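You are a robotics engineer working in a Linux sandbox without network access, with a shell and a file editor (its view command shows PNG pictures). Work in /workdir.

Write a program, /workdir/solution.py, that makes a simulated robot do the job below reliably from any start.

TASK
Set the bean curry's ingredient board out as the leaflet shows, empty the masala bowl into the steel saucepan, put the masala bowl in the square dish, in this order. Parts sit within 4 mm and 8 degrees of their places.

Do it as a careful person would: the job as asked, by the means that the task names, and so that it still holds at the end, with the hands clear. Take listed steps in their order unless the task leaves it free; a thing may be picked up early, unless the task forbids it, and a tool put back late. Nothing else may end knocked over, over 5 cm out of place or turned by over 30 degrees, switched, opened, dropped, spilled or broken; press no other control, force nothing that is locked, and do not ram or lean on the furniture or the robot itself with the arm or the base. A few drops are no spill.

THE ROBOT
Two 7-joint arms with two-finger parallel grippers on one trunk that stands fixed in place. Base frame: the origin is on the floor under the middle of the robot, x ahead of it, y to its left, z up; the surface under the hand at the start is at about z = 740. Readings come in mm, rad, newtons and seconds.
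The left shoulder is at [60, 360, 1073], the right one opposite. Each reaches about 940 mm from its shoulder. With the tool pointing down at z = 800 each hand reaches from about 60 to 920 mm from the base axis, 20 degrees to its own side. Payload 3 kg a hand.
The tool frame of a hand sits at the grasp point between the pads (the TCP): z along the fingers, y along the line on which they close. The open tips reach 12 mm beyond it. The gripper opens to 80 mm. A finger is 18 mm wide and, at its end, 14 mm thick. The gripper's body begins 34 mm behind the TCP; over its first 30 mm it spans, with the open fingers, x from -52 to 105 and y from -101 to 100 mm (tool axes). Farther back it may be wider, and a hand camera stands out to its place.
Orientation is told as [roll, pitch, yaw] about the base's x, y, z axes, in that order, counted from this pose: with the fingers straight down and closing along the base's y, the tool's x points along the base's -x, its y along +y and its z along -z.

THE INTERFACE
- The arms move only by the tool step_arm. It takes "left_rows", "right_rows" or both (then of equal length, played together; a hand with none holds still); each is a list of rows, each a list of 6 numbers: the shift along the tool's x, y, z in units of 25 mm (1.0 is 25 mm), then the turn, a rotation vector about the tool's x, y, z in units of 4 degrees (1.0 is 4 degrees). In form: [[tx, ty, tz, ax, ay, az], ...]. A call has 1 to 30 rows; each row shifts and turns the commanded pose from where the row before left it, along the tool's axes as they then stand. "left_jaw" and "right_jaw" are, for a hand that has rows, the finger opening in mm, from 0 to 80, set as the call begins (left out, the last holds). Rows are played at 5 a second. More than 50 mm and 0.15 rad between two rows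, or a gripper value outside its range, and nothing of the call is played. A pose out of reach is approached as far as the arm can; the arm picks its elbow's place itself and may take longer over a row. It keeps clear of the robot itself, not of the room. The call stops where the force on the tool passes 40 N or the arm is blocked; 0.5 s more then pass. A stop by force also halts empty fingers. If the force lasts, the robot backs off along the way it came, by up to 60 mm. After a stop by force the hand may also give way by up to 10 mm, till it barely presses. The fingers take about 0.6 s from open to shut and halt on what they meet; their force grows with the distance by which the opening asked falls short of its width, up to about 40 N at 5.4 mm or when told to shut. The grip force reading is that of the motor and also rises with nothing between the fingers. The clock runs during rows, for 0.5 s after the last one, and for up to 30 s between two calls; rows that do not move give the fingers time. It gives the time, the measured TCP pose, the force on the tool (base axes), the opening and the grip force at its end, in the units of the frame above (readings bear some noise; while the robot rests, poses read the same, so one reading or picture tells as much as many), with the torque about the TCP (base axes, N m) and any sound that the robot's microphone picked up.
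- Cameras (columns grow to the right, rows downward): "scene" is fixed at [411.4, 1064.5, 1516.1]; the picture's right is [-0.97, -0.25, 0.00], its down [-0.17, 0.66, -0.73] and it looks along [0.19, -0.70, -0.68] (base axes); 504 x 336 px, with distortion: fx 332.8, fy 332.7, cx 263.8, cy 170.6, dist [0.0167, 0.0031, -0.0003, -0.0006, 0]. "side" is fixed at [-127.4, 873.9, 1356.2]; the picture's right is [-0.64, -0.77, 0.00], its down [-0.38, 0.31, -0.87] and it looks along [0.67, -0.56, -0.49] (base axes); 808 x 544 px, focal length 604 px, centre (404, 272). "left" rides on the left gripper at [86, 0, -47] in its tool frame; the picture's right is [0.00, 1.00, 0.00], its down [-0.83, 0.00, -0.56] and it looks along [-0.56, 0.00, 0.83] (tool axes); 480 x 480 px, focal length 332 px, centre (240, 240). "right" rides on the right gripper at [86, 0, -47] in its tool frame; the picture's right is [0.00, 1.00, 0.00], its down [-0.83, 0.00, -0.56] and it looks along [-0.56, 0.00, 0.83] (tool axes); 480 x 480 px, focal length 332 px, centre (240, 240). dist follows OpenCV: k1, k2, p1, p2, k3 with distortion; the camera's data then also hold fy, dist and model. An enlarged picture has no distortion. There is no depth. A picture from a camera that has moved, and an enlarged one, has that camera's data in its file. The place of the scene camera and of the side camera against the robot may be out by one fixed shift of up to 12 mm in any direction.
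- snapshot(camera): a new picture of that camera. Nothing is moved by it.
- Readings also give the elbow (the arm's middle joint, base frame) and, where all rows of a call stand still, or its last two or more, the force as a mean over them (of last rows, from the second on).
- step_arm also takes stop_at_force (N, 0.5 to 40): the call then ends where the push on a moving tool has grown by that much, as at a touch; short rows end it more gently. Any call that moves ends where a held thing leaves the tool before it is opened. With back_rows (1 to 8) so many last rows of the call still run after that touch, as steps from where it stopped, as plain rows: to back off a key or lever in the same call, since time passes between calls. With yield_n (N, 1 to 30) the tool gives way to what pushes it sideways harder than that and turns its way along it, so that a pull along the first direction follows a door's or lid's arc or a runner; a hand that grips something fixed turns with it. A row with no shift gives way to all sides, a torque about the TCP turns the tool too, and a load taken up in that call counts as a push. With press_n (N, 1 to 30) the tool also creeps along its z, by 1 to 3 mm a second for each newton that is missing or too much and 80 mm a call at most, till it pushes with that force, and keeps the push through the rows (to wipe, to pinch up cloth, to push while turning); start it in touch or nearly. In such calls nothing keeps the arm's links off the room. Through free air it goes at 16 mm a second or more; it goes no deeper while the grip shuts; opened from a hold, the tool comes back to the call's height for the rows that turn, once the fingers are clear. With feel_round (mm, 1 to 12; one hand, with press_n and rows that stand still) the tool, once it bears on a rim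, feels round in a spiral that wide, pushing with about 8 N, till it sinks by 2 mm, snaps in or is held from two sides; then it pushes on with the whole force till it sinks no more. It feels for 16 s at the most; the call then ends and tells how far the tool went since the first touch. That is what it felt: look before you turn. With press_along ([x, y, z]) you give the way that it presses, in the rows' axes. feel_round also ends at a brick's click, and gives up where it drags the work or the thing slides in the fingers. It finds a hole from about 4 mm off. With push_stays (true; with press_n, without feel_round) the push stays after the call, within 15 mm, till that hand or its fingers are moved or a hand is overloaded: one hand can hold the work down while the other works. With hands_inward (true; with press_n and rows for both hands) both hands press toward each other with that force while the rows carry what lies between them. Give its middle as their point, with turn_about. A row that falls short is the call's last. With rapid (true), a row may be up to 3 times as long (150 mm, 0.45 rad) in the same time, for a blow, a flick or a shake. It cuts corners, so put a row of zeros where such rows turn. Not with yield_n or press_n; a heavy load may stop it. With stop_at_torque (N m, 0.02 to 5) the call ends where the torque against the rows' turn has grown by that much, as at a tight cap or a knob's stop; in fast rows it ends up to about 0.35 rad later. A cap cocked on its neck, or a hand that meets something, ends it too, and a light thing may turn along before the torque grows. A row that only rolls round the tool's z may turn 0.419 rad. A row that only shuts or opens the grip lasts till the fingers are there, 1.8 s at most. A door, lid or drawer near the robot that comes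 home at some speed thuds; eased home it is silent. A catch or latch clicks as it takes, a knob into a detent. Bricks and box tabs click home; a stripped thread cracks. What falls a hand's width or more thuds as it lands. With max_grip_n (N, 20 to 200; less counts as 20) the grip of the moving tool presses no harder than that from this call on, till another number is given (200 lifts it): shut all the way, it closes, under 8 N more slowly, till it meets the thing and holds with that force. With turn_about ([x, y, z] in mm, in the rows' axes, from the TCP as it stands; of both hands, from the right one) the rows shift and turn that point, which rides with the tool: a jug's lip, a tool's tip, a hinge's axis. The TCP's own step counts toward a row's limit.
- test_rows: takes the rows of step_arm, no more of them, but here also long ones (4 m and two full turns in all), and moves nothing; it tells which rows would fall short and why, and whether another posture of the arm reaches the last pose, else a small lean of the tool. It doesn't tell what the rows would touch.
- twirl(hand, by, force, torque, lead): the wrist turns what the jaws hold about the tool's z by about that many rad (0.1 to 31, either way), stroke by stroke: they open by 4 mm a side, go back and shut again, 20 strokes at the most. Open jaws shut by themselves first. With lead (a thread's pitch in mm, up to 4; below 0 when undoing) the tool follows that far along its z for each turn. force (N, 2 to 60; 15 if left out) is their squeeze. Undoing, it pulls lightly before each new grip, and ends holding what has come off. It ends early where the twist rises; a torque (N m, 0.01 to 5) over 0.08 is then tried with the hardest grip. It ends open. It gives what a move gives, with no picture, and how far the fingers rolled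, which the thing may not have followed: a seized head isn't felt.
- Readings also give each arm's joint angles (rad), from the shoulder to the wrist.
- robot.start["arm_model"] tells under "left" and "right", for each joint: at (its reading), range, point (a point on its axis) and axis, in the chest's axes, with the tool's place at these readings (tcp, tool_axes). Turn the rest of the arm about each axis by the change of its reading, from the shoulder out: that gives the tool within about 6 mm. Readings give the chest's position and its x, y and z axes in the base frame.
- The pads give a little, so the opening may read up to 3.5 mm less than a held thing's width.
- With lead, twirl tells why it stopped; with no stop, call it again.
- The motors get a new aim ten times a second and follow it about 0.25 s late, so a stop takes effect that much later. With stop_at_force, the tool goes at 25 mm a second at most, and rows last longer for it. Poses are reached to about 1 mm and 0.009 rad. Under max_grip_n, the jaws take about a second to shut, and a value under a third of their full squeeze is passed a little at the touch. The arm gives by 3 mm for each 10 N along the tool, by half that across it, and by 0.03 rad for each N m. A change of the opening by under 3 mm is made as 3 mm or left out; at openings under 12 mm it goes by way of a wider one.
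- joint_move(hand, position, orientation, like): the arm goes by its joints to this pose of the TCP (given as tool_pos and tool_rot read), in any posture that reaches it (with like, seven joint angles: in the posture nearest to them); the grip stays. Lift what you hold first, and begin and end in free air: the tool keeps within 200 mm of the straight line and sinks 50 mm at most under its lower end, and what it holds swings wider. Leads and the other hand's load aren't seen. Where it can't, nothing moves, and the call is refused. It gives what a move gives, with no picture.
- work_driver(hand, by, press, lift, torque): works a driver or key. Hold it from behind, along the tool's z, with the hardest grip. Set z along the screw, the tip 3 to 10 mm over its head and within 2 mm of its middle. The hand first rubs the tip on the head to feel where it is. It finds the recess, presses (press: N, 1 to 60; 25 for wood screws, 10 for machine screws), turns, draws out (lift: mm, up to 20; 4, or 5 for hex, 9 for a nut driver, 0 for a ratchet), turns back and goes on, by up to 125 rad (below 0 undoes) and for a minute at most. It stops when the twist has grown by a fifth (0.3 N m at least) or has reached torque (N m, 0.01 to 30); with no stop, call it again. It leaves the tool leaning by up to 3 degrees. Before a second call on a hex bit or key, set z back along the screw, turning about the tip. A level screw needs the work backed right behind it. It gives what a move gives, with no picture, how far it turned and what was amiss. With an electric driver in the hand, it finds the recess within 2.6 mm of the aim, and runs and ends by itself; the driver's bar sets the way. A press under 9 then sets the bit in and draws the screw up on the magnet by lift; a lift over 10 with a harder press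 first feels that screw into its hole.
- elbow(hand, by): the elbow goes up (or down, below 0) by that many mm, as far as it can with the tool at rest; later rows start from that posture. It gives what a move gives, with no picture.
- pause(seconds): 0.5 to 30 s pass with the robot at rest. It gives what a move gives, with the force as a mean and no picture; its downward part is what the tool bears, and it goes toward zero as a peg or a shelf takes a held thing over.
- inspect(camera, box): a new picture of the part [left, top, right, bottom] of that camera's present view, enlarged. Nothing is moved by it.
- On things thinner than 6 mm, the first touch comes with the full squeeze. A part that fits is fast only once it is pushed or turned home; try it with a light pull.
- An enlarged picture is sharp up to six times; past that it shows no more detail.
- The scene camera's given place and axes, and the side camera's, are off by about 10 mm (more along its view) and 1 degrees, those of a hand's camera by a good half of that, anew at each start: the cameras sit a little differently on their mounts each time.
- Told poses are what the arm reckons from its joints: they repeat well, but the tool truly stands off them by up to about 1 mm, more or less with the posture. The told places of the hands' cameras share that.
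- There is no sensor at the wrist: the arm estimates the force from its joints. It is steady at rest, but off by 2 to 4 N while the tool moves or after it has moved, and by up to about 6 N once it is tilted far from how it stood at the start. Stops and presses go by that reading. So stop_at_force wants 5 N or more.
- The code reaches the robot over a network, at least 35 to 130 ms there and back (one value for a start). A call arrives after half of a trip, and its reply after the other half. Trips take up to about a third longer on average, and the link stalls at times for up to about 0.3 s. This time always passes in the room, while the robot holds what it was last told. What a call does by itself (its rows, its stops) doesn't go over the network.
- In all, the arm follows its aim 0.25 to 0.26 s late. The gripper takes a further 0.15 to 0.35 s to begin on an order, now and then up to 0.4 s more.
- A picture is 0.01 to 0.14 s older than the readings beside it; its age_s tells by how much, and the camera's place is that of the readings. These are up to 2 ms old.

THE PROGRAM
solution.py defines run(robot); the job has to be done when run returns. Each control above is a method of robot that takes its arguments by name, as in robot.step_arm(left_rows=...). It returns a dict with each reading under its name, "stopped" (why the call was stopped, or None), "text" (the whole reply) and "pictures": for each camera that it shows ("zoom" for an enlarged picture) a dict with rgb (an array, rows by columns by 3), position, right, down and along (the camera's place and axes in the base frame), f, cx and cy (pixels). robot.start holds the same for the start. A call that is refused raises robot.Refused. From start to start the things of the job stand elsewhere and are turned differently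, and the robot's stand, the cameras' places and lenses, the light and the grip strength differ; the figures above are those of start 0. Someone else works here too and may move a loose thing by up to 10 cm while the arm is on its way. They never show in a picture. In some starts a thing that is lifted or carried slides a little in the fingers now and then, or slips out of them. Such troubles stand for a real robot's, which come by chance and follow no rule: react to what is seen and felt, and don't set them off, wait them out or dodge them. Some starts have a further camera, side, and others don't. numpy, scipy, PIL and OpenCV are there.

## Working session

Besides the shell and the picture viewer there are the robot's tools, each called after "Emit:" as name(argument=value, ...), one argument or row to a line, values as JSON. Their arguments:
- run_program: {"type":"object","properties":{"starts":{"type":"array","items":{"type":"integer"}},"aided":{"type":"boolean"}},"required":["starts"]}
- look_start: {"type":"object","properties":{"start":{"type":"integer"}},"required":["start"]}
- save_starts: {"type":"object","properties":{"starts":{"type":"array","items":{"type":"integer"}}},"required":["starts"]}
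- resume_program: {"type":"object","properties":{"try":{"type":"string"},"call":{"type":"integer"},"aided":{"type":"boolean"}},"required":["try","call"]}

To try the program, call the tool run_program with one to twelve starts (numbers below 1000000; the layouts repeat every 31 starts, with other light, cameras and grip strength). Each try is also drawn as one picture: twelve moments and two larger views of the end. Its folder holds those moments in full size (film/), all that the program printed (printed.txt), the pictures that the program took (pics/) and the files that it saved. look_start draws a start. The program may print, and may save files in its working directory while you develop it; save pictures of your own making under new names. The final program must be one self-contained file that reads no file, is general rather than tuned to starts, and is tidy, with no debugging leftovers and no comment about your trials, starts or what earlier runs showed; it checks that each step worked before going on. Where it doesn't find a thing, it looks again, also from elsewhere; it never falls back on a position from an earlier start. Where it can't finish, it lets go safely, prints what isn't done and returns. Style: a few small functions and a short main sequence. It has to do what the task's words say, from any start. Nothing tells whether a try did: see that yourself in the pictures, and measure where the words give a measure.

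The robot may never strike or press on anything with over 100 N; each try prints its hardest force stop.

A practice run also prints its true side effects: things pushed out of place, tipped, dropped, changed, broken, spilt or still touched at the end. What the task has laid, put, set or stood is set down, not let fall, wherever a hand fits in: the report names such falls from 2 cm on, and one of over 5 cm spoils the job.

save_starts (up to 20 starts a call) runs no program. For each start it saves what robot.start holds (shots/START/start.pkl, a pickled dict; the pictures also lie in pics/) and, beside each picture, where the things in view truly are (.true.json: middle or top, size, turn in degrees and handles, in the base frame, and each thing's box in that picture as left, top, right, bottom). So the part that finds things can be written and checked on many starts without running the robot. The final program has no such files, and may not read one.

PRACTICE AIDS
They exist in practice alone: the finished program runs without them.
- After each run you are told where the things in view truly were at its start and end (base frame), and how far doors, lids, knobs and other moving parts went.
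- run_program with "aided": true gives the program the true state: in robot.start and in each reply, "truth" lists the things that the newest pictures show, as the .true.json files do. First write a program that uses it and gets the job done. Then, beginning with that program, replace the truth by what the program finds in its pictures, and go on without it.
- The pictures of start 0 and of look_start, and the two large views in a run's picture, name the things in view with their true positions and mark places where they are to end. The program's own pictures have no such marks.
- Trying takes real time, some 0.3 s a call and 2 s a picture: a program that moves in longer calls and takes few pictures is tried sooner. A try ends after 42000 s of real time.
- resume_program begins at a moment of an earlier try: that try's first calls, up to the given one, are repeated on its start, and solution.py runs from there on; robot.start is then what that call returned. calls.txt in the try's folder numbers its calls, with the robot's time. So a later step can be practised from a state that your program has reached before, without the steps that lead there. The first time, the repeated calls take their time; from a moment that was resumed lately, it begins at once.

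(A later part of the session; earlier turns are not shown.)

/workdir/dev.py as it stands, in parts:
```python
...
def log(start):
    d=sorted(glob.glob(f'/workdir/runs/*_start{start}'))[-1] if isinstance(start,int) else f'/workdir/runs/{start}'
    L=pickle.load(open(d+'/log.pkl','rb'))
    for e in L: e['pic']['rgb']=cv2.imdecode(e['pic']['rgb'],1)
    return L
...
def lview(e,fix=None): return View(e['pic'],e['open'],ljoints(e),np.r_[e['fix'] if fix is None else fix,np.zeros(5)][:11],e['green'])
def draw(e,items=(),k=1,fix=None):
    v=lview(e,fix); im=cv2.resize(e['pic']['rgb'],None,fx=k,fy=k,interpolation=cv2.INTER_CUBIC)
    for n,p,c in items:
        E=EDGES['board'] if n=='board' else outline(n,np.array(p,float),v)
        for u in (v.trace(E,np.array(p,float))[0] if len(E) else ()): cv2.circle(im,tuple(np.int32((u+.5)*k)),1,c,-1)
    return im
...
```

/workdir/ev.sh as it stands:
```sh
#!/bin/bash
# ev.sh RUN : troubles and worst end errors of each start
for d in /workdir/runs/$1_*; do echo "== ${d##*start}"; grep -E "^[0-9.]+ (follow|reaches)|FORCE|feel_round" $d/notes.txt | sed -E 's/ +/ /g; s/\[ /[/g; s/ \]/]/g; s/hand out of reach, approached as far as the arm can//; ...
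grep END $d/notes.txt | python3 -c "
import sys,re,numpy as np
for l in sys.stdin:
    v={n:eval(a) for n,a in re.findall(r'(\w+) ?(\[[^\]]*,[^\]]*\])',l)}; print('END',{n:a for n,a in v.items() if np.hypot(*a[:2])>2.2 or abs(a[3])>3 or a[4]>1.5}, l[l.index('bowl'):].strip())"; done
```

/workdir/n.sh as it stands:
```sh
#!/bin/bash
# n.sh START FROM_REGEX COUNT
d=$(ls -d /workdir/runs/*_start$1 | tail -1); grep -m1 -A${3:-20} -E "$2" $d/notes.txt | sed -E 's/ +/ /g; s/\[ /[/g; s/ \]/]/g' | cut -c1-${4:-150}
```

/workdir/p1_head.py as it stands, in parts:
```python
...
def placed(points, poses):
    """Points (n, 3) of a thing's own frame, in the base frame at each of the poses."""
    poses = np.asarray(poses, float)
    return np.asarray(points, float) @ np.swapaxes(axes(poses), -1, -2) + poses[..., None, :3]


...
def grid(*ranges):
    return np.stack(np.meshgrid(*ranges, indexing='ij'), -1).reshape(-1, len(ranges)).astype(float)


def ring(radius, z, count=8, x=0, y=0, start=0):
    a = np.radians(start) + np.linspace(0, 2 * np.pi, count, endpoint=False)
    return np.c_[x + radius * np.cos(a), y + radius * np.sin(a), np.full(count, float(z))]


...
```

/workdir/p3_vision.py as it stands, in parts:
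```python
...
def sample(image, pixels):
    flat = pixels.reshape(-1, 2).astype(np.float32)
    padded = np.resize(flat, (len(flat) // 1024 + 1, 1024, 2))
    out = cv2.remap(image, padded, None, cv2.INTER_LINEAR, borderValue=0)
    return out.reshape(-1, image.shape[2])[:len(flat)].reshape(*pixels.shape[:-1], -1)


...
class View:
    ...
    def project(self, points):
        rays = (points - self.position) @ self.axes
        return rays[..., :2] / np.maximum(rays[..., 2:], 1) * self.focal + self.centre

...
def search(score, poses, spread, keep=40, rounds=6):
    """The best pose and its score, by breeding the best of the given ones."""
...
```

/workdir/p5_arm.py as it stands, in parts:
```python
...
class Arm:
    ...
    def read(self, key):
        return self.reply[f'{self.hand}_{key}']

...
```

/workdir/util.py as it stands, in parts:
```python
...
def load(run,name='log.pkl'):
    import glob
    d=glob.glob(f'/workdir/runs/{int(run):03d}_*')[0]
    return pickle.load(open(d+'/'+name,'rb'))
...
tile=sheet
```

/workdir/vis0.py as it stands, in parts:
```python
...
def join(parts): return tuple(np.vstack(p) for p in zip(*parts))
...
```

Emit:
run_program(
  starts=[148,149,150,151,152,153,154,155,156,157,158,160],
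  aided=true,
)

```text
start 148: the program ran to its end; ended at 606 s after 413 calls; force stops 0; side effects: none; picture: runs/026_start148/film.png
truly, at the start (base frame, mm): ingredient board middle [602.0, 101.0, 749.0], turned -92.0 degrees; curry spoon middle [700.0, 340.0, 747.0], turned 4.0 degrees; oil cruet middle [682.0, 439.0, 797.0], turned 50.0 degrees; pepper grinder middle [841.0, 262.0, 795.0], turned -122.0 degrees; salt cellar middle [831.0, 177.0, 776.0], turned 72.0 degrees; tomato jug middle [805.0, 92.0, 778.0], turned 19.0 degrees; chickpea pot middle [571.0, 534.0, 765.0], turned 173.0 degrees; butter bean pot middle [501.0, 422.0, 765.0], turned -80.0 degrees; baked bean pot middle [791.0, 430.0, 765.0], turned -53.0 degrees; chilli dish middle [761.0, 557.0, 755.0], turned 58.0 degrees; masala bowl middle [532.0, -173.0, 757.0], turned 113.0 degrees; steel saucepan middle [811.0, -313.0, 791.0], turned 8.0 degrees; saucer top [519.0, -309.0, 744.0], turned -91.0 degrees
truly, at the end (base frame, mm): ingredient board middle [602.0, 101.0, 749.0], turned -92.0 degrees; curry spoon middle [517.0, 105.0, 758.0], turned -92.0 degrees; oil cruet middle [690.0, 228.0, 808.0], turned 38.0 degrees; pepper grinder middle [687.0, 146.0, 806.0], turned -154.0 degrees; salt cellar middle [686.0, 66.0, 787.0], turned 111.0 degrees; tomato jug middle [683.0, -31.0, 789.0], turned -91.0 degrees; chickpea pot middle [603.0, 231.0, 776.0], turned -119.0 degrees; butter bean pot middle [601.0, 143.0, 776.0], turned 31.0 degrees; baked bean pot middle [598.0, 58.0, 776.0], turned 5.0 degrees; chilli dish middle [593.0, -28.0, 766.0], turned 85.0 degrees; masala bowl middle [519.0, -309.0, 761.0], turned 102.0 degrees; steel saucepan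 middle [811.0, -313.0, 791.0], turned 8.0 degrees; saucer top [519.0, -309.0, 744.0], turned -91.0 degrees
Trouble: the left arm did not get there (stopped in row 2 (left hand): the force on the tool changed by as much as was asked; the commanded pose now lies on the row's line, as far along as the tool got)
Done.

start 149: the program ran to its end; ended at 600 s after 411 calls; force stops 0; side effects: none; picture: runs/026_start149/film.png
truly, at the start (base frame, mm): ingredient board middle [586.0, 10.0, 749.0], turned -90.0 degrees; curry spoon middle [561.0, 233.0, 747.0], turned 0.0 degrees; oil cruet middle [779.0, 183.0, 797.0], turned 127.0 degrees; pepper grinder middle [814.0, 342.0, 795.0], turned -58.0 degrees; salt cellar middle [791.0, 451.0, 776.0], turned 140.0 degrees; tomato jug middle [793.0, 26.0, 778.0], turned 2.0 degrees; chickpea pot middle [534.0, 435.0, 765.0], turned 142.0 degrees; butter bean pot middle [517.0, 329.0, 765.0], turned -72.0 degrees; baked bean pot middle [645.0, 306.0, 765.0], turned 4.0 degrees; chilli dish middle [444.0, 450.0, 755.0], turned -83.0 degrees; masala bowl middle [578.0, -229.0, 757.0], turned 103.0 degrees; steel saucepan middle [812.0, -357.0, 787.0], turned 3.0 degrees; saucer top [472.0, -345.0, 744.0], turned -98.0 degrees; square dish middle [472.0, -345.0, 746.0], turned -98.0 degrees; cork mat middle [629.0, -376.0, 744.0], turned -86.0 degrees
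truly, at the end (base frame, mm): ingredient board middle [586.0, 10.0, 749.0], turned -90.0 degrees; curry spoon middle [500.0, 12.0, 758.0], turned -90.0 degrees; oil cruet middle [671.0, 140.0, 808.0], turned 127.0 degrees; pepper grinder middle [669.0, 57.0, 806.0], turned -48.0 degrees; salt cellar middle [670.0, -20.0, 787.0], turned 61.0 degrees; tomato jug middle [670.0, -119.0, 789.0], turned -91.0 degrees; chickpea pot middle [582.0, 140.0, 776.0], turned 131.0 degrees; butter bean pot middle [583.0, 53.0, 776.0], turned 7.0 degrees; baked bean pot middle [581.0, -33.0, 776.0], turned -26.0 degrees; chilli dish middle [583.0, -119.0, 766.0], turned -74.0 degrees; masala bowl middle [472.0, -344.0, 761.0], turned 113.0 degrees; steel saucepan middle [812.0, -357.0, 787.0], turned 3.0 degrees; saucer top [472.0, -345.0, 744.0], turned -98.0 degrees; square dish middle [472.0, -345.0, 746.0], turned -98.0 degrees
Trouble: no longer see the baked beans at the same place
Done.

start 150: the program ran to its end; ended at 654 s after 419 calls; force stops 0; side effects: none; picture: runs/026_start150/film.png
truly, at the start (base frame, mm): ingredient board middle [586.0, 66.0, 749.0], turned -90.0 degrees; curry spoon middle [576.0, 288.0, 747.0], turned 0.0 degrees; oil cruet middle [611.0, 360.0, 797.0], turned -161.0 degrees; pepper grinder middle [418.0, 40.0, 795.0], turned 79.0 degrees; salt cellar middle [490.0, 376.0, 776.0], turned 126.0 degrees; tomato jug middle [800.0, -61.0, 778.0], turned 84.0 degrees; chickpea pot middle [767.0, 268.0, 765.0], turned -20.0 degrees; butter bean pot middle [615.0, 470.0, 765.0], turned -106.0 degrees; baked bean pot middle [707.0, 375.0, 765.0], turned -94.0 degrees; chilli dish middle [753.0, 474.0, 755.0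], turned -161.0 degrees; masala bowl middle [486.0, -236.0, 757.0], turned 25.0 degrees; steel saucepan middle [747.0, -251.0, 795.0], turned -15.0 degrees; saucer top [487.0, -364.0, 744.0], turned -121.0 degrees; square dish middle [487.0, -364.0, 746.0], turned -121.0 degrees; cork mat middle [684.0, -234.0, 744.0], turned -77.0 degrees
truly, at the end (base frame, mm): ingredient board middle [586.0, 66.0, 749.0], turned -90.0 degrees; curry spoon middle [500.0, 66.0, 758.0], turned -90.0 degrees; oil cruet middle [671.0, 196.0, 808.0], turned -151.0 degrees; pepper grinder middle [670.0, 113.0, 806.0], turned 79.0 degrees; salt cellar middle [670.0, 34.0, 787.0], turned 146.0 degrees; tomato jug middle [672.0, -64.0, 789.0], turned -89.0 degrees; chickpea pot middle [582.0, 196.0, 776.0], turned 70.0 degrees; butter bean pot middle [583.0, 109.0, 776.0], turned -136.0 degrees; baked bean pot middle [581.0, 23.0, 776.0], turned 95.0 degrees; chilli dish middle [582.0, -63.0, 766.0], turned -172.0 degrees; masala bowl middle [489.0, -365.0, 761.0], turned -145.0 degrees; steel saucepan middle [747.0, -251.0, 795.0], turned -15.0 degrees; saucer top [487.0, -364.0, 744.0], turned -121.0 degrees; square dish middle [487.0, -364.0, 746.0], turned -121.0 degrees
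Trouble: no longer see the salt at the same place
Done.

start 151: the program ran to its end; ended at 573 s after 396 calls; force stops 0; side effects: none; picture: runs/026_start151/film.png
truly, at the start (base frame, mm): ingredient board middle [541.0, 148.0, 749.0], turned -87.0 degrees; curry spoon middle [726.0, 467.0, 747.0], turned 84.0 degrees; oil cruet middle [608.0, 440.0, 797.0], turned 109.0 degrees; pepper grinder middle [446.0, 492.0, 795.0], turned -69.0 degrees; salt cellar middle [806.0, 377.0, 776.0], turned -113.0 degrees; tomato jug middle [773.0, 22.0, 778.0], turned -14.0 degrees; chickpea pot middle [528.0, 467.0, 765.0], turned -101.0 degrees; butter bean pot middle [434.0, 407.0, 765.0], turned 137.0 degrees; baked bean pot middle [747.0, 190.0, 765.0], turned 22.0 degrees; chilli dish middle [509.0, 633.0, 755.0], turned -164.0 degrees; masala bowl middle [453.0, -138.0, 757.0], turned -39.0 degrees; steel saucepan middle [727.0, -251.0, 794.0], turned -106.0 degrees; saucer top [462.0, -271.0, 744.0], turned -98.0 degrees; cork mat middle [632.0, -198.0, 744.0], turned -83.0 degrees
truly, at the end (base frame, mm): ingredient board middle [541.0, 148.0, 749.0], turned -87.0 degrees; curry spoon middle [455.0, 141.0, 758.0], turned -87.0 degrees; oil cruet middle [617.0, 281.0, 808.0], turned 132.0 degrees; pepper grinder middle [622.0, 199.0, 806.0], turned -56.0 degrees; salt cellar middle [626.0, 122.0, 787.0], turned -100.0 degrees; tomato jug middle [632.0, 23.0, 789.0], turned -86.0 degrees; chickpea pot middle [528.0, 276.0, 776.0], turned -18.0 degrees; butter bean pot middle [533.0, 190.0, 776.0], turned -69.0 degrees; baked bean pot middle [539.0, 104.0, 776.0], turned 6.0 degrees; chilli dish middle [545.0, 18.0, 766.0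], turned -110.0 degrees; masala bowl middle [464.0, -272.0, 761.0], turned -40.0 degrees; steel saucepan middle [727.0, -251.0, 794.0], turned -106.0 degrees; saucer top [462.0, -271.0, 744.0], turned -98.0 degrees
Done.

start 152: the program ran to its end; ended at 705 s after 461 calls; force stops 0; side effects: none; picture: runs/026_start152/film.png
truly, at the start (base frame, mm): ingredient board middle [610.0, 67.0, 749.0], turned -89.0 degrees; curry spoon middle [630.0, 299.0, 747.0], turned 1.0 degrees; oil cruet middle [852.0, 127.0, 797.0], turned 119.0 degrees; pepper grinder middle [689.0, 371.0, 795.0], turned 20.0 degrees; salt cellar middle [848.0, 236.0, 776.0], turned -51.0 degrees; tomato jug middle [838.0, -13.0, 778.0], turned 90.0 degrees; chickpea pot middle [607.0, 445.0, 765.0], turned 4.0 degrees; butter bean pot middle [551.0, 550.0, 765.0], turned 157.0 degrees; baked bean pot middle [866.0, 337.0, 765.0], turned -72.0 degrees; chilli dish middle [709.0, 561.0, 755.0], turned 161.0 degrees; masala bowl middle [568.0, -203.0, 757.0], turned -39.0 degrees; steel saucepan middle [825.0, -312.0, 792.0], turned 10.0 degrees; saucer top [553.0, -374.0, 744.0], turned -98.0 degrees; square dish middle [553.0, -374.0, 746.0], turned -98.0 degrees
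truly, at the end (base frame, mm): ingredient board middle [610.0, 67.0, 749.0], turned -89.0 degrees; curry spoon middle [524.0, 64.0, 758.0], turned -89.0 degrees; oil cruet middle [693.0, 198.0, 808.0], turned 19.0 degrees; pepper grinder middle [693.0, 115.0, 806.0], turned 21.0 degrees; salt cellar middle [695.0, 36.0, 787.0], turned -20.0 degrees; tomato jug middle [695.0, -62.0, 789.0], turned -89.0 degrees; chickpea pot middle [605.0, 195.0, 776.0], turned 75.0 degrees; butter bean pot middle [606.0, 109.0, 776.0], turned -62.0 degrees; baked bean pot middle [607.0, 22.0, 776.0], turned -72.0 degrees; chilli dish middle [608.0, -63.0, 766.0], turned 172.0 degrees; masala bowl middle [553.0, -373.0, 761.0], turned -63.0 degrees; steel saucepan middle [826.0, -312.0, 792.0], turned 10.0 degrees; saucer top [553.0, -374.0, 744.0], turned -98.0 degrees; square dish middle [553.0, -374.0, 746.0], turned -98.0 degrees
Trouble: the right arm did not get there (stopped in row 4 (right hand): the held thing left the tool; the commanded pose is now the measured one)
Trouble: no longer see the bowl at the same place
Done.

start 153: the program ran to its end; ended at 611 s after 408 calls; force stops 0; side effects: none; picture: runs/026_start153/film.png
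truly, at the start (base frame, mm): ingredient board middle [545.0, 60.0, 749.0], turned -93.0 degrees; curry spoon middle [576.0, 288.0, 747.0], turned 0.0 degrees; oil cruet middle [722.0, 179.0, 797.0], turned 129.0 degrees; pepper grinder middle [553.0, 457.0, 795.0], turned 116.0 degrees; salt cellar middle [809.0, 368.0, 776.0], turned 41.0 degrees; tomato jug middle [828.0, -134.0, 778.0], turned -106.0 degrees; chickpea pot middle [696.0, 367.0, 765.0], turned 109.0 degrees; butter bean pot middle [469.0, 393.0, 765.0], turned -71.0 degrees; baked bean pot middle [436.0, 513.0, 765.0], turned -84.0 degrees; chilli dish middle [560.0, 551.0, 755.0], turned -159.0 degrees; masala bowl middle [545.0, -196.0, 757.0], turned 60.0 degrees; steel saucepan middle [785.0, -369.0, 788.0], turned -40.0 degrees; saucer top [509.0, -362.0, 744.0], turned -76.0 degrees; cork mat middle [692.0, -239.0, 744.0], turned -88.0 degrees
truly, at the end (base frame, mm): ingredient board middle [545.0, 60.0, 749.0], turned -93.0 degrees; curry spoon middle [458.0, 65.0, 758.0], turned -93.0 degrees; oil cruet middle [636.0, 183.0, 808.0], turned 126.0 degrees; pepper grinder middle [631.0, 101.0, 806.0], turned 113.0 degrees; salt cellar middle [627.0, 24.0, 787.0], turned 47.0 degrees; tomato jug middle [621.0, -74.0, 789.0], turned -95.0 degrees; chickpea pot middle [549.0, 189.0, 776.0], turned 65.0 degrees; butter bean pot middle [544.0, 103.0, 776.0], turned 46.0 degrees; baked bean pot middle [539.0, 18.0, 776.0], turned 43.0 degrees; chilli dish middle [534.0, -69.0, 766.0], turned -151.0 degrees; masala bowl middle [509.0, -361.0, 761.0], turned 61.0 degrees; steel saucepan middle [785.0, -369.0, 788.0], turned -40.0 degrees; saucer top [509.0, -362.0, 744.0], turned -76.0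 degrees; square dish middle [509.0, -362.0, 746.0], turned -76.0 degrees
Done.

start 154: the program ran to its end; ended at 634 s after 401 calls; force stops 0; side effects: none; picture: runs/026_start154/film.png
truly, at the start (base frame, mm): ingredient board middle [586.0, 110.0, 749.0], turned -90.0 degrees; curry spoon middle [602.0, 355.0, 747.0], turned -6.0 degrees; oil cruet middle [812.0, 461.0, 797.0], turned -145.0 degrees; pepper grinder middle [567.0, 601.0, 795.0], turned 177.0 degrees; salt cellar middle [778.0, 563.0, 776.0], turned -117.0 degrees; tomato jug middle [781.0, 141.0, 778.0], turned 129.0 degrees; chickpea pot middle [645.0, 468.0, 765.0], turned -105.0 degrees; butter bean pot middle [539.0, 451.0, 765.0], turned -62.0 degrees; baked bean pot middle [824.0, 356.0, 765.0], turned -171.0 degrees; chilli dish middle [461.0, 555.0, 755.0], turned -96.0 degrees; masala bowl middle [475.0, -157.0, 757.0], turned -118.0 degrees; steel saucepan middle [713.0, -244.0, 795.0], turned -41.0 degrees; saucer top [469.0, -290.0, 744.0], turned -94.0 degrees
truly, at the end (base frame, mm): ingredient board middle [586.0, 110.0, 749.0], turned -90.0 degrees; curry spoon middle [501.0, 109.0, 758.0], turned -90.0 degrees; oil cruet middle [671.0, 238.0, 808.0], turned -125.0 degrees; pepper grinder middle [669.0, 157.0, 806.0], turned 147.0 degrees; salt cellar middle [671.0, 78.0, 787.0], turned -117.0 degrees; tomato jug middle [670.0, -21.0, 789.0], turned -90.0 degrees; chickpea pot middle [582.0, 240.0, 776.0], turned -64.0 degrees; butter bean pot middle [582.0, 152.0, 776.0], turned -62.0 degrees; baked bean pot middle [583.0, 66.0, 776.0], turned -151.0 degrees; chilli dish middle [582.0, -20.0, 766.0], turned -95.0 degrees; masala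 bowl middle [469.0, -288.0, 761.0], turned 42.0 degrees; steel saucepan middle [713.0, -244.0, 795.0], turned -41.0 degrees; saucer top [469.0, -290.0, 744.0], turned -94.0 degrees
Done.

start 155: the program ran to its end; ended at 506 s after 385 calls; force stops 0; side effects: none; picture: runs/026_start155/film.png
truly, at the start (base frame, mm): ingredient board middle [568.0, 249.0, 749.0], turned -94.0 degrees; curry spoon middle [417.0, 578.0, 747.0], turned 94.0 degrees; oil cruet middle [758.0, 377.0, 797.0], turned -7.0 degrees; pepper grinder middle [775.0, 276.0, 795.0], turned -3.0 degrees; salt cellar middle [790.0, 546.0, 776.0], turned -102.0 degrees; tomato jug middle [797.0, 142.0, 778.0], turned -179.0 degrees; chickpea pot middle [508.0, 506.0, 765.0], turned -135.0 degrees; butter bean pot middle [542.0, 609.0, 765.0], turned -118.0 degrees; baked bean pot middle [648.0, 618.0, 765.0], turned -63.0 degrees; chilli dish middle [757.0, 471.0, 755.0], turned 178.0 degrees; masala bowl middle [654.0, -31.0, 757.0], turned 20.0 degrees; steel saucepan middle [733.0, -226.0, 795.0], turned -19.0 degrees; saucer top [477.0, -164.0, 744.0], turned -99.0 degrees; cork mat middle [680.0, -178.0, 744.0], turned -98.0 degrees
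truly, at the end (base frame, mm): ingredient board middle [568.0, 249.0, 749.0], turned -94.0 degrees; curry spoon middle [450.0, 578.0, 747.0], turned 91.0 degrees; oil cruet middle [661.0, 372.0, 808.0], turned -10.0 degrees; pepper grinder middle [655.0, 289.0, 806.0], turned 3.0 degrees; salt cellar middle [650.0, 212.0, 787.0], turned -85.0 degrees; tomato jug middle [642.0, 114.0, 789.0], turned -95.0 degrees; chickpea pot middle [573.0, 378.0, 776.0], turned -180.0 degrees; butter bean pot middle [567.0, 292.0, 776.0], turned -63.0 degrees; baked bean pot middle [562.0, 206.0, 776.0], turned -127.0 degrees; chilli dish middle [555.0, 120.0, 766.0], turned -16.0 degrees; masala bowl middle [654.0, -31.0, 757.0], turned 20.0 degrees; steel saucepan middle [733.0, -226.0, 795.0], turned -19.0 degrees; saucer top [477.0, -164.0, 744.0], turned -99.0 degrees
Trouble: the hand does not hold the spoon
Trouble: no longer see the spoon at the same place
Trouble: no longer see the spoon at the same place
Trouble: no longer see the spoon at the same place
Trouble: no longer see the spoon at the same place
Trouble: no longer see the spoon at the same place
Not done: set out the spoon, empty the masala bowl, put the bowl in the dish

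start 156: the program ran to its end; ended at 694 s after 431 calls; force stops 0; side effects: none; picture: runs/026_start156/film.png
truly, at the start (base frame, mm): ingredient board middle [570.0, -6.0, 749.0], turned 92.0 degrees; curry spoon middle [648.0, 262.0, 747.0], turned 21.0 degrees; oil cruet middle [781.0, 25.0, 797.0], turned 99.0 degrees; pepper grinder middle [812.0, 245.0, 795.0], turned -72.0 degrees; salt cellar middle [592.0, 449.0, 776.0], turned 98.0 degrees; tomato jug middle [800.0, -134.0, 778.0], turned -63.0 degrees; chickpea pot middle [458.0, 531.0, 765.0], turned -177.0 degrees; butter bean pot middle [457.0, 307.0, 765.0], turned 180.0 degrees; baked bean pot middle [597.0, 381.0, 765.0], turned 179.0 degrees; chilli dish middle [487.0, 426.0, 755.0], turned -104.0 degrees; masala bowl middle [472.0, -249.0, 757.0], turned -80.0 degrees; steel saucepan middle [709.0, -357.0, 796.0], turned 164.0 degrees; saucer top [471.0, -376.0, 744.0], turned -96.0 degrees; cork mat middle [652.0, -308.0, 744.0], turned -91.0 degrees; square dish middle [471.0, -376.0, 746.0], turned -96.0 degrees
truly, at the end (base frame, mm): ingredient board middle [570.0, -6.0, 749.0], turned 92.0 degrees; curry spoon middle [656.0, 0.0, 758.0], turned 92.0 degrees; oil cruet middle [490.0, -139.0, 808.0], turned 21.0 degrees; pepper grinder middle [487.0, -56.0, 806.0], turned -80.0 degrees; salt cellar middle [484.0, 22.0, 787.0], turned -9.0 degrees; tomato jug middle [482.0, 120.0, 789.0], turned 92.0 degrees; chickpea pot middle [578.0, -134.0, 776.0], turned -24.0 degrees; butter bean pot middle [575.0, -48.0, 776.0], turned -38.0 degrees; baked bean pot middle [573.0, 38.0, 776.0], turned -119.0 degrees; chilli dish middle [569.0, 124.0, 766.0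], turned 48.0 degrees; masala bowl middle [472.0, -374.0, 761.0], turned -160.0 degrees; steel saucepan middle [709.0, -357.0, 796.0], turned 164.0 degrees; saucer top [471.0, -376.0, 744.0], turned -96.0 degrees; square dish middle [471.0, -376.0, 746.0], turned -96.0 degrees
Trouble: no longer see the salt at the same place
Trouble: no longer see the salt at the same place
Trouble: did not get the spoon to the right place
Done.

start 157: the program ran to its end; ended at 642 s after 414 calls; force stops 0; side effects: none; picture: runs/026_start157/film.png
truly, at the start (base frame, mm): ingredient board middle [594.0, 164.0, 749.0], turned -91.0 degrees; curry spoon middle [536.0, 397.0, 747.0], turned -5.0 degrees; oil cruet middle [694.0, 462.0, 797.0], turned 6.0 degrees; pepper grinder middle [494.0, 653.0, 795.0], turned 23.0 degrees; salt cellar middle [490.0, 474.0, 776.0], turned 59.0 degrees; tomato jug middle [788.0, 280.0, 778.0], turned -135.0 degrees; chickpea pot middle [672.0, 557.0, 765.0], turned -120.0 degrees; butter bean pot middle [399.0, 254.0, 765.0], turned 100.0 degrees; baked bean pot middle [795.0, 452.0, 765.0], turned 86.0 degrees; chilli dish middle [555.0, 566.0, 755.0], turned -154.0 degrees; masala bowl middle [502.0, -93.0, 757.0], turned -86.0 degrees; steel saucepan middle [738.0, -172.0, 795.0], turned -19.0 degrees; saucer top [487.0, -261.0, 744.0], turned -68.0 degrees; cork mat middle [677.0, -150.0, 744.0], turned -81.0 degrees; square dish middle [487.0, -261.0, 746.0], turned -68.0 degrees
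truly, at the end (base frame, mm): ingredient board middle [594.0, 164.0, 749.0], turned -91.0 degrees; curry spoon middle [508.0, 165.0, 758.0], turned -91.0 degrees; oil cruet middle [682.0, 291.0, 808.0], turned -5.0 degrees; pepper grinder middle [678.0, 208.0, 806.0], turned 32.0 degrees; salt cellar middle [678.0, 130.0, 787.0], turned 28.0 degrees; tomato jug middle [676.0, 31.0, 789.0], turned -92.0 degrees; chickpea pot middle [593.0, 293.0, 776.0], turned -52.0 degrees; butter bean pot middle [592.0, 206.0, 776.0], turned -91.0 degrees; baked bean pot middle [590.0, 121.0, 776.0], turned 56.0 degrees; chilli dish middle [588.0, 34.0, 766.0], turned -165.0 degrees; masala bowl middle [487.0, -261.0, 761.0], turned 93.0 degrees; steel saucepan middle [738.0, -172.0, 795.0], turned -19.0 degrees; saucer top [487.0, -261.0, 744.0], turned -68.0 degrees
Trouble: no longer see the baked beans at the same place
Done.

start 158: the program ran to its end; ended at 621 s after 401 calls; force stops 0; side effects: none; picture: runs/026_start158/film.png
truly, at the start (base frame, mm): ingredient board middle [536.0, 10.0, 749.0], turned -90.0 degrees; curry spoon middle [519.0, 229.0, 747.0], turned 0.0 degrees; oil cruet middle [718.0, 131.0, 797.0], turned 172.0 degrees; pepper grinder middle [643.0, 486.0, 795.0], turned 51.0 degrees; salt cellar middle [706.0, 252.0, 776.0], turned 48.0 degrees; tomato jug middle [743.0, -43.0, 778.0], turned -97.0 degrees; chickpea pot middle [607.0, 408.0, 765.0], turned 170.0 degrees; butter bean pot middle [402.0, 350.0, 765.0], turned -113.0 degrees; baked bean pot middle [585.0, 320.0, 765.0], turned 82.0 degrees; chilli dish middle [421.0, 494.0, 755.0], turned -68.0 degrees; masala bowl middle [352.0, -86.0, 757.0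], turned 0.0 degrees; steel saucepan middle [793.0, -273.0, 787.0], turned -99.0 degrees; saucer top [428.0, -314.0, 744.0], turned -167.0 degrees; cork mat middle [601.0, -295.0, 744.0], turned -90.0 degrees
truly, at the end (base frame, mm): ingredient board middle [536.0, 10.0, 749.0], turned -90.0 degrees; curry spoon middle [450.0, 10.0, 758.0], turned -90.0 degrees; oil cruet middle [619.0, 138.0, 808.0], turned -178.0 degrees; pepper grinder middle [621.0, 56.0, 806.0], turned 11.0 degrees; salt cellar middle [621.0, -22.0, 787.0], turned 27.0 degrees; tomato jug middle [620.0, -120.0, 789.0], turned -91.0 degrees; chickpea pot middle [532.0, 138.0, 776.0], turned 60.0 degrees; butter bean pot middle [532.0, 53.0, 776.0], turned 117.0 degrees; baked bean pot middle [532.0, -34.0, 776.0], turned -98.0 degrees; chilli dish middle [533.0, -119.0, 766.0], turned 13.0 degrees; masala bowl middle [429.0, -314.0, 761.0], turned 10.0 degrees; steel saucepan middle [793.0, -273.0, 787.0], turned -99.0 degrees; saucer top [428.0, -314.0, 744.0], turned -167.0 degrees; square dish middle [428.0, -314.0, 746.0], turned -167.0 degrees
Done.

start 160: the program ran to its end; ended at 635 s after 428 calls; force stops 0; side effects: none; picture: runs/026_start160/film.png
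truly, at the start (base frame, mm): ingredient board middle [667.0, 63.0, 749.0], turned -89.0 degrees; curry spoon middle [565.0, 289.0, 747.0], turned 3.0 degrees; oil cruet middle [736.0, 531.0, 797.0], turned -10.0 degrees; pepper grinder middle [878.0, 203.0, 795.0], turned 172.0 degrees; salt cellar middle [631.0, 372.0, 776.0], turned 117.0 degrees; tomato jug middle [853.0, 52.0, 778.0], turned 103.0 degrees; chickpea pot middle [748.0, 303.0, 765.0], turned -68.0 degrees; butter bean pot middle [539.0, 374.0, 765.0], turned -61.0 degrees; baked bean pot middle [869.0, 439.0, 765.0], turned -140.0 degrees; chilli dish middle [621.0, 490.0, 755.0], turned 151.0 degrees; masala bowl middle [508.0, -213.0, 757.0], turned -45.0 degrees; steel saucepan middle [778.0, -366.0, 795.0], turned -83.0 degrees; saucer top [549.0, -363.0, 744.0], turned -92.0 degrees
truly, at the end (base frame, mm): ingredient board middle [667.0, 63.0, 749.0], turned -89.0 degrees; curry spoon middle [581.0, 62.0, 758.0], turned -89.0 degrees; oil cruet middle [749.0, 193.0, 808.0], turned -9.0 degrees; pepper grinder middle [750.0, 113.0, 806.0], turned -178.0 degrees; salt cellar middle [751.0, 33.0, 787.0], turned 88.0 degrees; tomato jug middle [753.0, -65.0, 789.0], turned -89.0 degrees; chickpea pot middle [661.0, 193.0, 776.0], turned -157.0 degrees; butter bean pot middle [662.0, 107.0, 776.0], turned 80.0 degrees; baked bean pot middle [664.0, 21.0, 776.0], turned -138.0 degrees; chilli dish middle [665.0, -65.0, 766.0], turned -158.0 degrees; masala bowl middle [549.0, -360.0, 761.0], turned -65.0 degrees; steel saucepan middle [778.0, -366.0, 795.0], turned -83.0 degrees; saucer top [549.0, -363.0, 744.0], turned -92.0 degrees; square dish middle [549.0, -363.0, 746.0], turned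 -92.0 degrees
Trouble: no longer see the jug at the same place
Done.
```

```bash
cd /workdir; ./n.sh 155 "sight .* spoon" 34 170; ./ev.sh 026 150 | grep -v "END {} bowl" | tr '\n' ' ' | sed 's/== /\n/g' | cut -c1-330;  ./n.sh 156 "sight .* salt" 9 170; ./n.sh 148 "TROUBLE" 3 100; grep -B3 TROUBLE runs/026_start148/notes.txt | head -4 | sed -E 's/ +/ /g' | cut -c1-200
```

```text
431.2 sight 62 spoon [416.5 578.2 740. 94.5 0.] T [417. 578. 747. 94. 0.] d [-2.1 2.8] ERR [-0.5 0.2 0.5]
440.6 sight 63 spoon [416.7 577.5 740. 94.4 0.] T [417. 578. 747. 94. 0.] d [0.2 -0.8] ERR [-0.3 -0.5 0.4]
447.7 pick TROUBLE the hand does not hold the spoon
454.3 sight 64 spoon [449.8 575.3 740. 91.3 0.] T [450. 578. 747. 91. 179.] d [33.2 5.] ERR [-0.2 -2.7 0.3]
457.3 sight 65 spoon [450.2 570.9 740. 90.9 0.] T [450. 578. 747. 91. 179.] d [0.3 -4.4] ERR [0.2 -7.1 -0.1]
461.4 sight 66 spoon None T [450. 578. 747. 91. 179.] d None
461.4 pick TROUBLE no longer see the spoon at the same place
466.3 sight 67 spoon [450.2 571.8 740. 90.9 0.] T [450. 578. 747. 91. 179.] d [0. 0.8] ERR [0.2 -6.2 -0.1]
470.6 sight 68 spoon None T [450. 578. 747. 91. 179.] d None
470.6 pick TROUBLE no longer see the spoon at the same place
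475.6 sight 69 spoon [450. 572.5 740. 91. 0.] T [450. 578. 747. 91. 179.] d [-0.2 0.8] ERR [0. -5.5 0.]
479.8 sight 70 spoon None T [450. 578. 747. 91. 179.] d None
479.8 pick TROUBLE no longer see the spoon at the same place
484.7 sight 71 spoon [449.9 575. 740. 90.8 0.] T [450. 578. 747. 91. 179.] d [-0.1 2.5] ERR [-0.1 -3. -0.2]
489.0 sight 72 spoon None T [450. 578. 747. 91. 179.] d None
489.0 pick TROUBLE no longer see the spoon at the same place
493.9 sight 73 spoon [450.2 572.4 740. 91. 0.] T [450. 578. 747. 91. 179.] d [0.2 -2.6] ERR [0.2 -5.6 0.]
498.2 sight 74 spoon None T [450. 578. 747. 91. 179.] d None
498.2 pick TROUBLE no longer see the spoon at the same place
505.6 END pepper[1.0, -0.0, 806.0, 0.0, 0.0] oil[-0.2, 0.2, 808.0, 0.0, 0.0] jug[-0.5, -0.6, 789.0, -1.0, 0.0] salt[0.2, 0.4, 787.0, 0.0, 0.0] butter[0.2, 0.0, 776.0, 0.0

148 
149 END {'spoon': [-2.5, 0.0, 758.0, 0.0, 0.0]} bowl [0. 1.] 761.0 
150 333.4 press_down {'feel_round': 4} [669. 34.5 797.1 -49.5 -0.3] it sank and bears again, or is held from 
151 END {'chickp': [0.5, -2.3, 776.0, 0.0, 0.0]} bowl [ 2. -1.] 761.0 
152 262.3 follow [400. 500. 1150. 0. 0.] [437.1 -247.4 1133.6 -194.7 33.9] out of reach ['left : row 8 (row 8: the arm would meet the other arm; short by  263.1 follow [437.1 -247.4 1333.6 -194.7 33.9] [436.8 -247.6 1133.3 -194.7 33.9] out of reach ['left : row 1 (row 1: the arm would meet the other arm; 598.3 follow [767.8 -337
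153 
154 
155 END {'spoon': [-320.5, -54.7, 747.0, -175.0, 179.0]} bowl [177. 133.] 757.0 
156 END {'spoon': [2.5, -0.2, 758.0, 0.0, 0.0]} bowl [1. 2.] 761.0 
157 
158 
160 
319.4 sight 37 salt [591.4 449.7 740. 0. 0.] T [592. 449. 776. 98. 0.] d [-1.2 -3.1] ERR [-0.6 0.7 -0.]
324.9 sight 38 salt [612.3 429. 759.5 263. 90.] T [592. 449. 776. 98. 0.] d [20.9 -20.8] ERR [20.3 -20. 0.]
324.9 pick TROUBLE no longer see the salt at the same place
332.1 sight 39 salt [591.6 450.1 740. 0. 0.] T [592. 449. 776. 98. 0.] d [0.2 0.3] ERR [-0.4 1.1 -0.]
336.9 sight 40 salt None T [592. 449. 776. 98. 0.] d None
336.9 pick TROUBLE no longer see the salt at the same place
344.4 sight 41 salt [591.8 449.9 740. 0. 0.] T [592. 449. 776. 98. 0.] d [0.2 -0.2] ERR [-0.2 0.9 -0.]
353.8 sight 42 salt [591.4 448.9 740. 0. 0.] T [592. 449. 776. 98. 0.] d [-0.4 -1.] ERR [-0.6 -0.1 -0.]
362.1 pick salt left [0. 0. 47. 60. 0.] [-0.1 -0.1 47.1 60. 0.] 36.0 29.7
369.0 fit_board 43 [568.8 -5.1 92.1] 0.98 ERR [-1.2 0.9 0.1]
309.1 pick TROUBLE the left arm did not get there (stopped in row 2 (left hand): the force on the to
314.1 sight 44 butter beans [530.1 376.8 740. 0. 0.] T [530. 375. 765. -77. 0.] d [29.1 -45.7] ERR [
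318.6 sight 45 butter beans [530.2 376.9 740. 0. 0.] T [530. 375. 765. -77. 0.] d [0.1 0.1] ERR [0.2
328.9 sight 46 butter beans [529.9 376.2 740. 0. 0.] T [530. 375. 765. -77. 0.] d [-0.2 -0.7] ERR [-
292.6 is_set salt [ 0.5 -0.5 0. 130.1]
298.9 sight 42 butter beans [501.4 422.2 740. 0. 0. ] T [501. 422. 765. -80. 0.] d [ 0.1 -0.5] ERR [0.4 0.2 0. ]
305.9 sight 43 butter beans [501. 422.5 740. 0. 0. ] T [501. 422. 765. -80. 0.] d [-0.4 0.3] ERR [-0. 0.5 0. ]
309.1 pick TROUBLE the left arm did not get there (stopped in row 2 (left hand): the force on the tool changed by as much as was asked; the commanded pose now lies on the row's line, as far along as t
```

```bash
cd /workdir && awk '{ for(i=1;i<=NF;i++) if ($i+0>436 && $i+0<452) {print; break} }' runs/026_start155/calls.txt | head -3 | cut -c1-200; grep -nE "(44[0-9]|45[0-4])\.[0-9]" runs/026_start155/calls.txt | cut -c1-220 | head -20; cat > t1.py <<'EOF'
from dev import *
L = log(155)
print([ (i,L[i]['pose'].round(0).tolist(),L[i]['open']) for i in (62,63,64,65,66)])
ims=[draw(L[i],[('spoon',L[i+1]['world']['spoon'],(255,0,0))] if i in (63,66) else []) for i in (62,63,64,65,66,67)]
tile(ims,3,'b')
EOF
python3 t1.py
```

```text
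325 438.3 s step_arm
326 439.6 s step_arm
327 440.6 s pause
327:327 440.6 s pause
328:328 440.7 s snapshot
329:329 441.7 s step_arm
330:330 444.4 s step_arm
331:331 446.6 s step_arm
332:332 447.7 s step_arm
333:333 449.5 s step_arm
334:334 450.8 s step_arm
335:335 450.9 s test_rows
336:336 453.2 s step_arm
337:337 454.3 s pause
338:338 454.3 s snapshot
339:339 454.7 s test_rows
[(62, [429.0, 533.0, 922.0, -75.0, 34.0], 80.0), (63, [415.0, 599.0, 825.0, 94.0, -0.0], 29.4), (64, [417.0, 615.0, 924.0, 90.0, 34.0], 79.8), (65, [444.0, 594.0, 928.0, 105.0, 25.0], 79.8), (66, [450.0, 591.0, 824.0, 91.0, 0.0], 29.0)]
```

View /workdir/v/b.png

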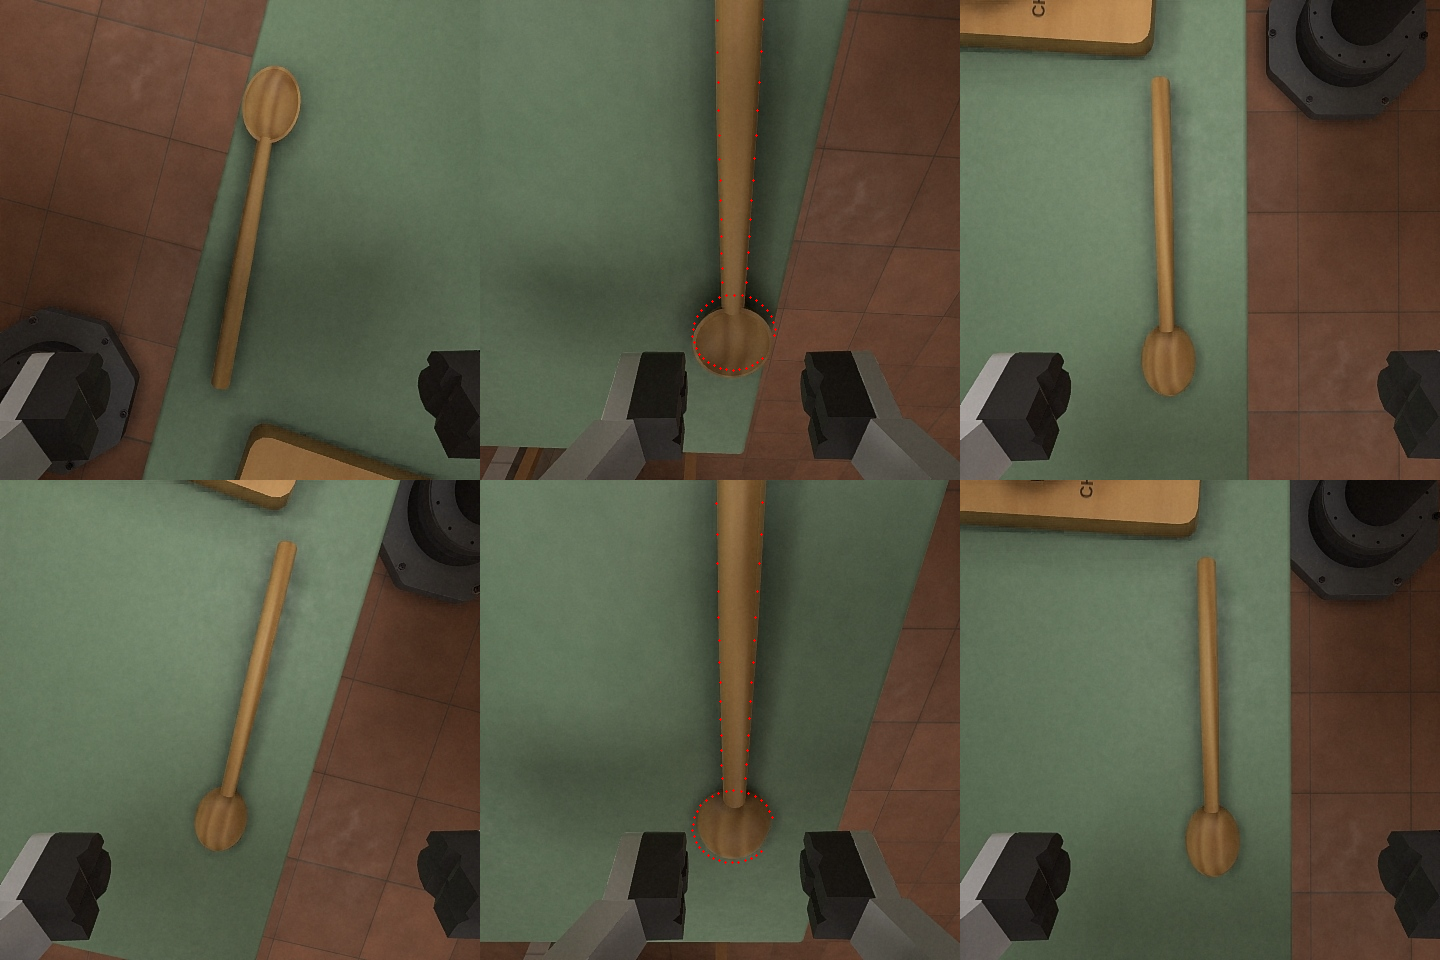

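```bash
cd /workdir && cat > t1.py <<'EOF'
import glob,re,collections
n=0; C=collections.defaultdict(list)
for d in sorted(glob.glob('runs/0[12]*_start*')):
    r=int(d[5:8])
    if r<13 or r in (18,): continue
    try: T=open(d+'/notes.txt').read().split('\n')
    except: continue
    if any('TIPPED' in l for l in T) or len(T)<60: continue
    n+=1; last=None; seen=-9
    for i,l in enumerate(T):
        m=re.match(r'[\d.]+ sight (\d+) ([a-z ]+) (\[|None)',l)
        if m: last=m[2]
        if ('left the tool' in l or 'does not hold' in l) and i>seen+2:
            seen=i
            nx=next((x for x in T[i+1:] if ' sight' in x),'')
            nx=re.sub(r'\s+',' ',nx)
            p=re.search(r'\[([^\]]*)\]',nx); dd=re.search(r' d \[([^\]]*)\]',nx)
            lying='None T' in nx[:45] or (p and p[1].split()[-1]=='90.')
            C[last].append((d[5:].replace('_start',':'),'X' if lying else '-'))
print(n)
for k,v in C.items(): print(k,len(v),' '.join(a+('!' if b=='X' else '') for a,b in v))
EOF
python3 t1.py
```

```text
83
salt 2 013:63 014:67
spoon 8 015:95 023:125 023:125 023:135 023:135 025:141 025:141 026:155
baked beans 3 017:107! 023:124 023:129
butter beans 2 019:111 025:136
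bowl 3 019:115 025:145 026:152
chickpeas 2 020:121 024:128
oil 2 025:138 025:145
jug 1 025:140
```

```bash
cd /workdir && cat > t_face.py <<'EOF'
from dev import *
import re
out=[]
for d in sorted(glob.glob('runs/019_*')+glob.glob('runs/02[3-9]_*')):
    T=open(d+'/notes.txt').read(); L=log(d[5:])
    for i,p in re.findall(r'sight (\d+) spoon \[([^\]]*)\]',T):
        e=L[int(i)]; p=np.array(p.split(),float)
        if e['tag']!='look_at': continue
        out.append((d[5:],int(i),e,p))
pickle.dump(out,open('data/face.pkl','wb')); print(len(out))
ims=[]
for d,i,e,p in out[::5][:18]+[o for o in out if '155' in o[0]][:6]:
    v=lview(e); g=grid(np.arange(52,130,.4),np.arange(-30,30,.4),[9])
    im=sample(e['pic']['rgb'].astype(np.float32),v.project(placed(g,p))).reshape(195,150,3)
    ims.append(np.uint8(im))
tile(ims,8,'b')
EOF
python3 t_face.py
```

```text
143
```

View /workdir/v/b.png

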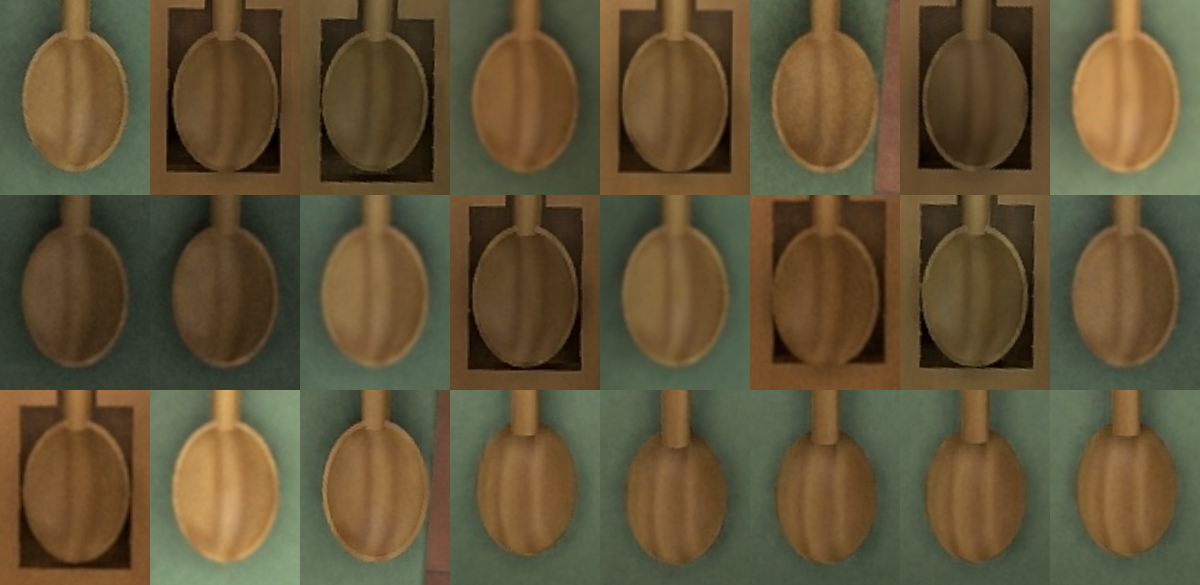

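```bash
cd /workdir && cat > t1.py <<'EOF'
from dev import *
out=pickle.load(open('data/face.pkl','rb'))
def stat(v,p,a,b):
    rim,hollow=(sample(v.tint,v.project(placed(ring(r,z,36)*[1.37,1,1]+[91.2,0,0],p)))[:,2] for r,z in (a,b))
    return np.median(rim-hollow)
R=[]
for d,i,e,p in out:
    v=lview(e); down='155' in d and i>63
    R.append([down]+[stat(v,p,a,b) for a,b in (((19.3,11.5),(16,10)),((19,11.5),(15,9)),((18.5,11.5),(14,9)),((19,11.5),(10,6)))])
R=np.array(R); up=R[R[:,0]==0,1:]; dn=R[R[:,0]==1,1:]
np.set_printoptions(precision=3)
print(np.percentile(up,[0,2,10,50],axis=0)); print(dn)
print([ (out[k][:2]) for k in np.argsort(R[:,2])[:9]])
EOF
python3 t1.py
```

```text
[[ 0.007 -0.013 -0.07  -0.057]
 [ 0.012 -0.003 -0.052 -0.041]
 [ 0.024  0.008 -0.037 -0.026]
 [ 0.052  0.031 -0.008  0.015]]
[[-0.071 -0.073 -0.065 -0.177]
 [-0.017 -0.029 -0.048 -0.117]
 [-0.014 -0.028 -0.057 -0.127]
 [-0.028 -0.047 -0.038 -0.127]
 [-0.042 -0.068 -0.084 -0.158]
 [-0.01  -0.028 -0.03  -0.118]]
[('026_start155', 64), ('026_start155', 71), ('026_start155', 69), ('026_start155', 65), ('026_start155', 73), ('026_start155', 67), ('026_start151', 62), ('019_start120', 60), ('026_start155', 62)]
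```

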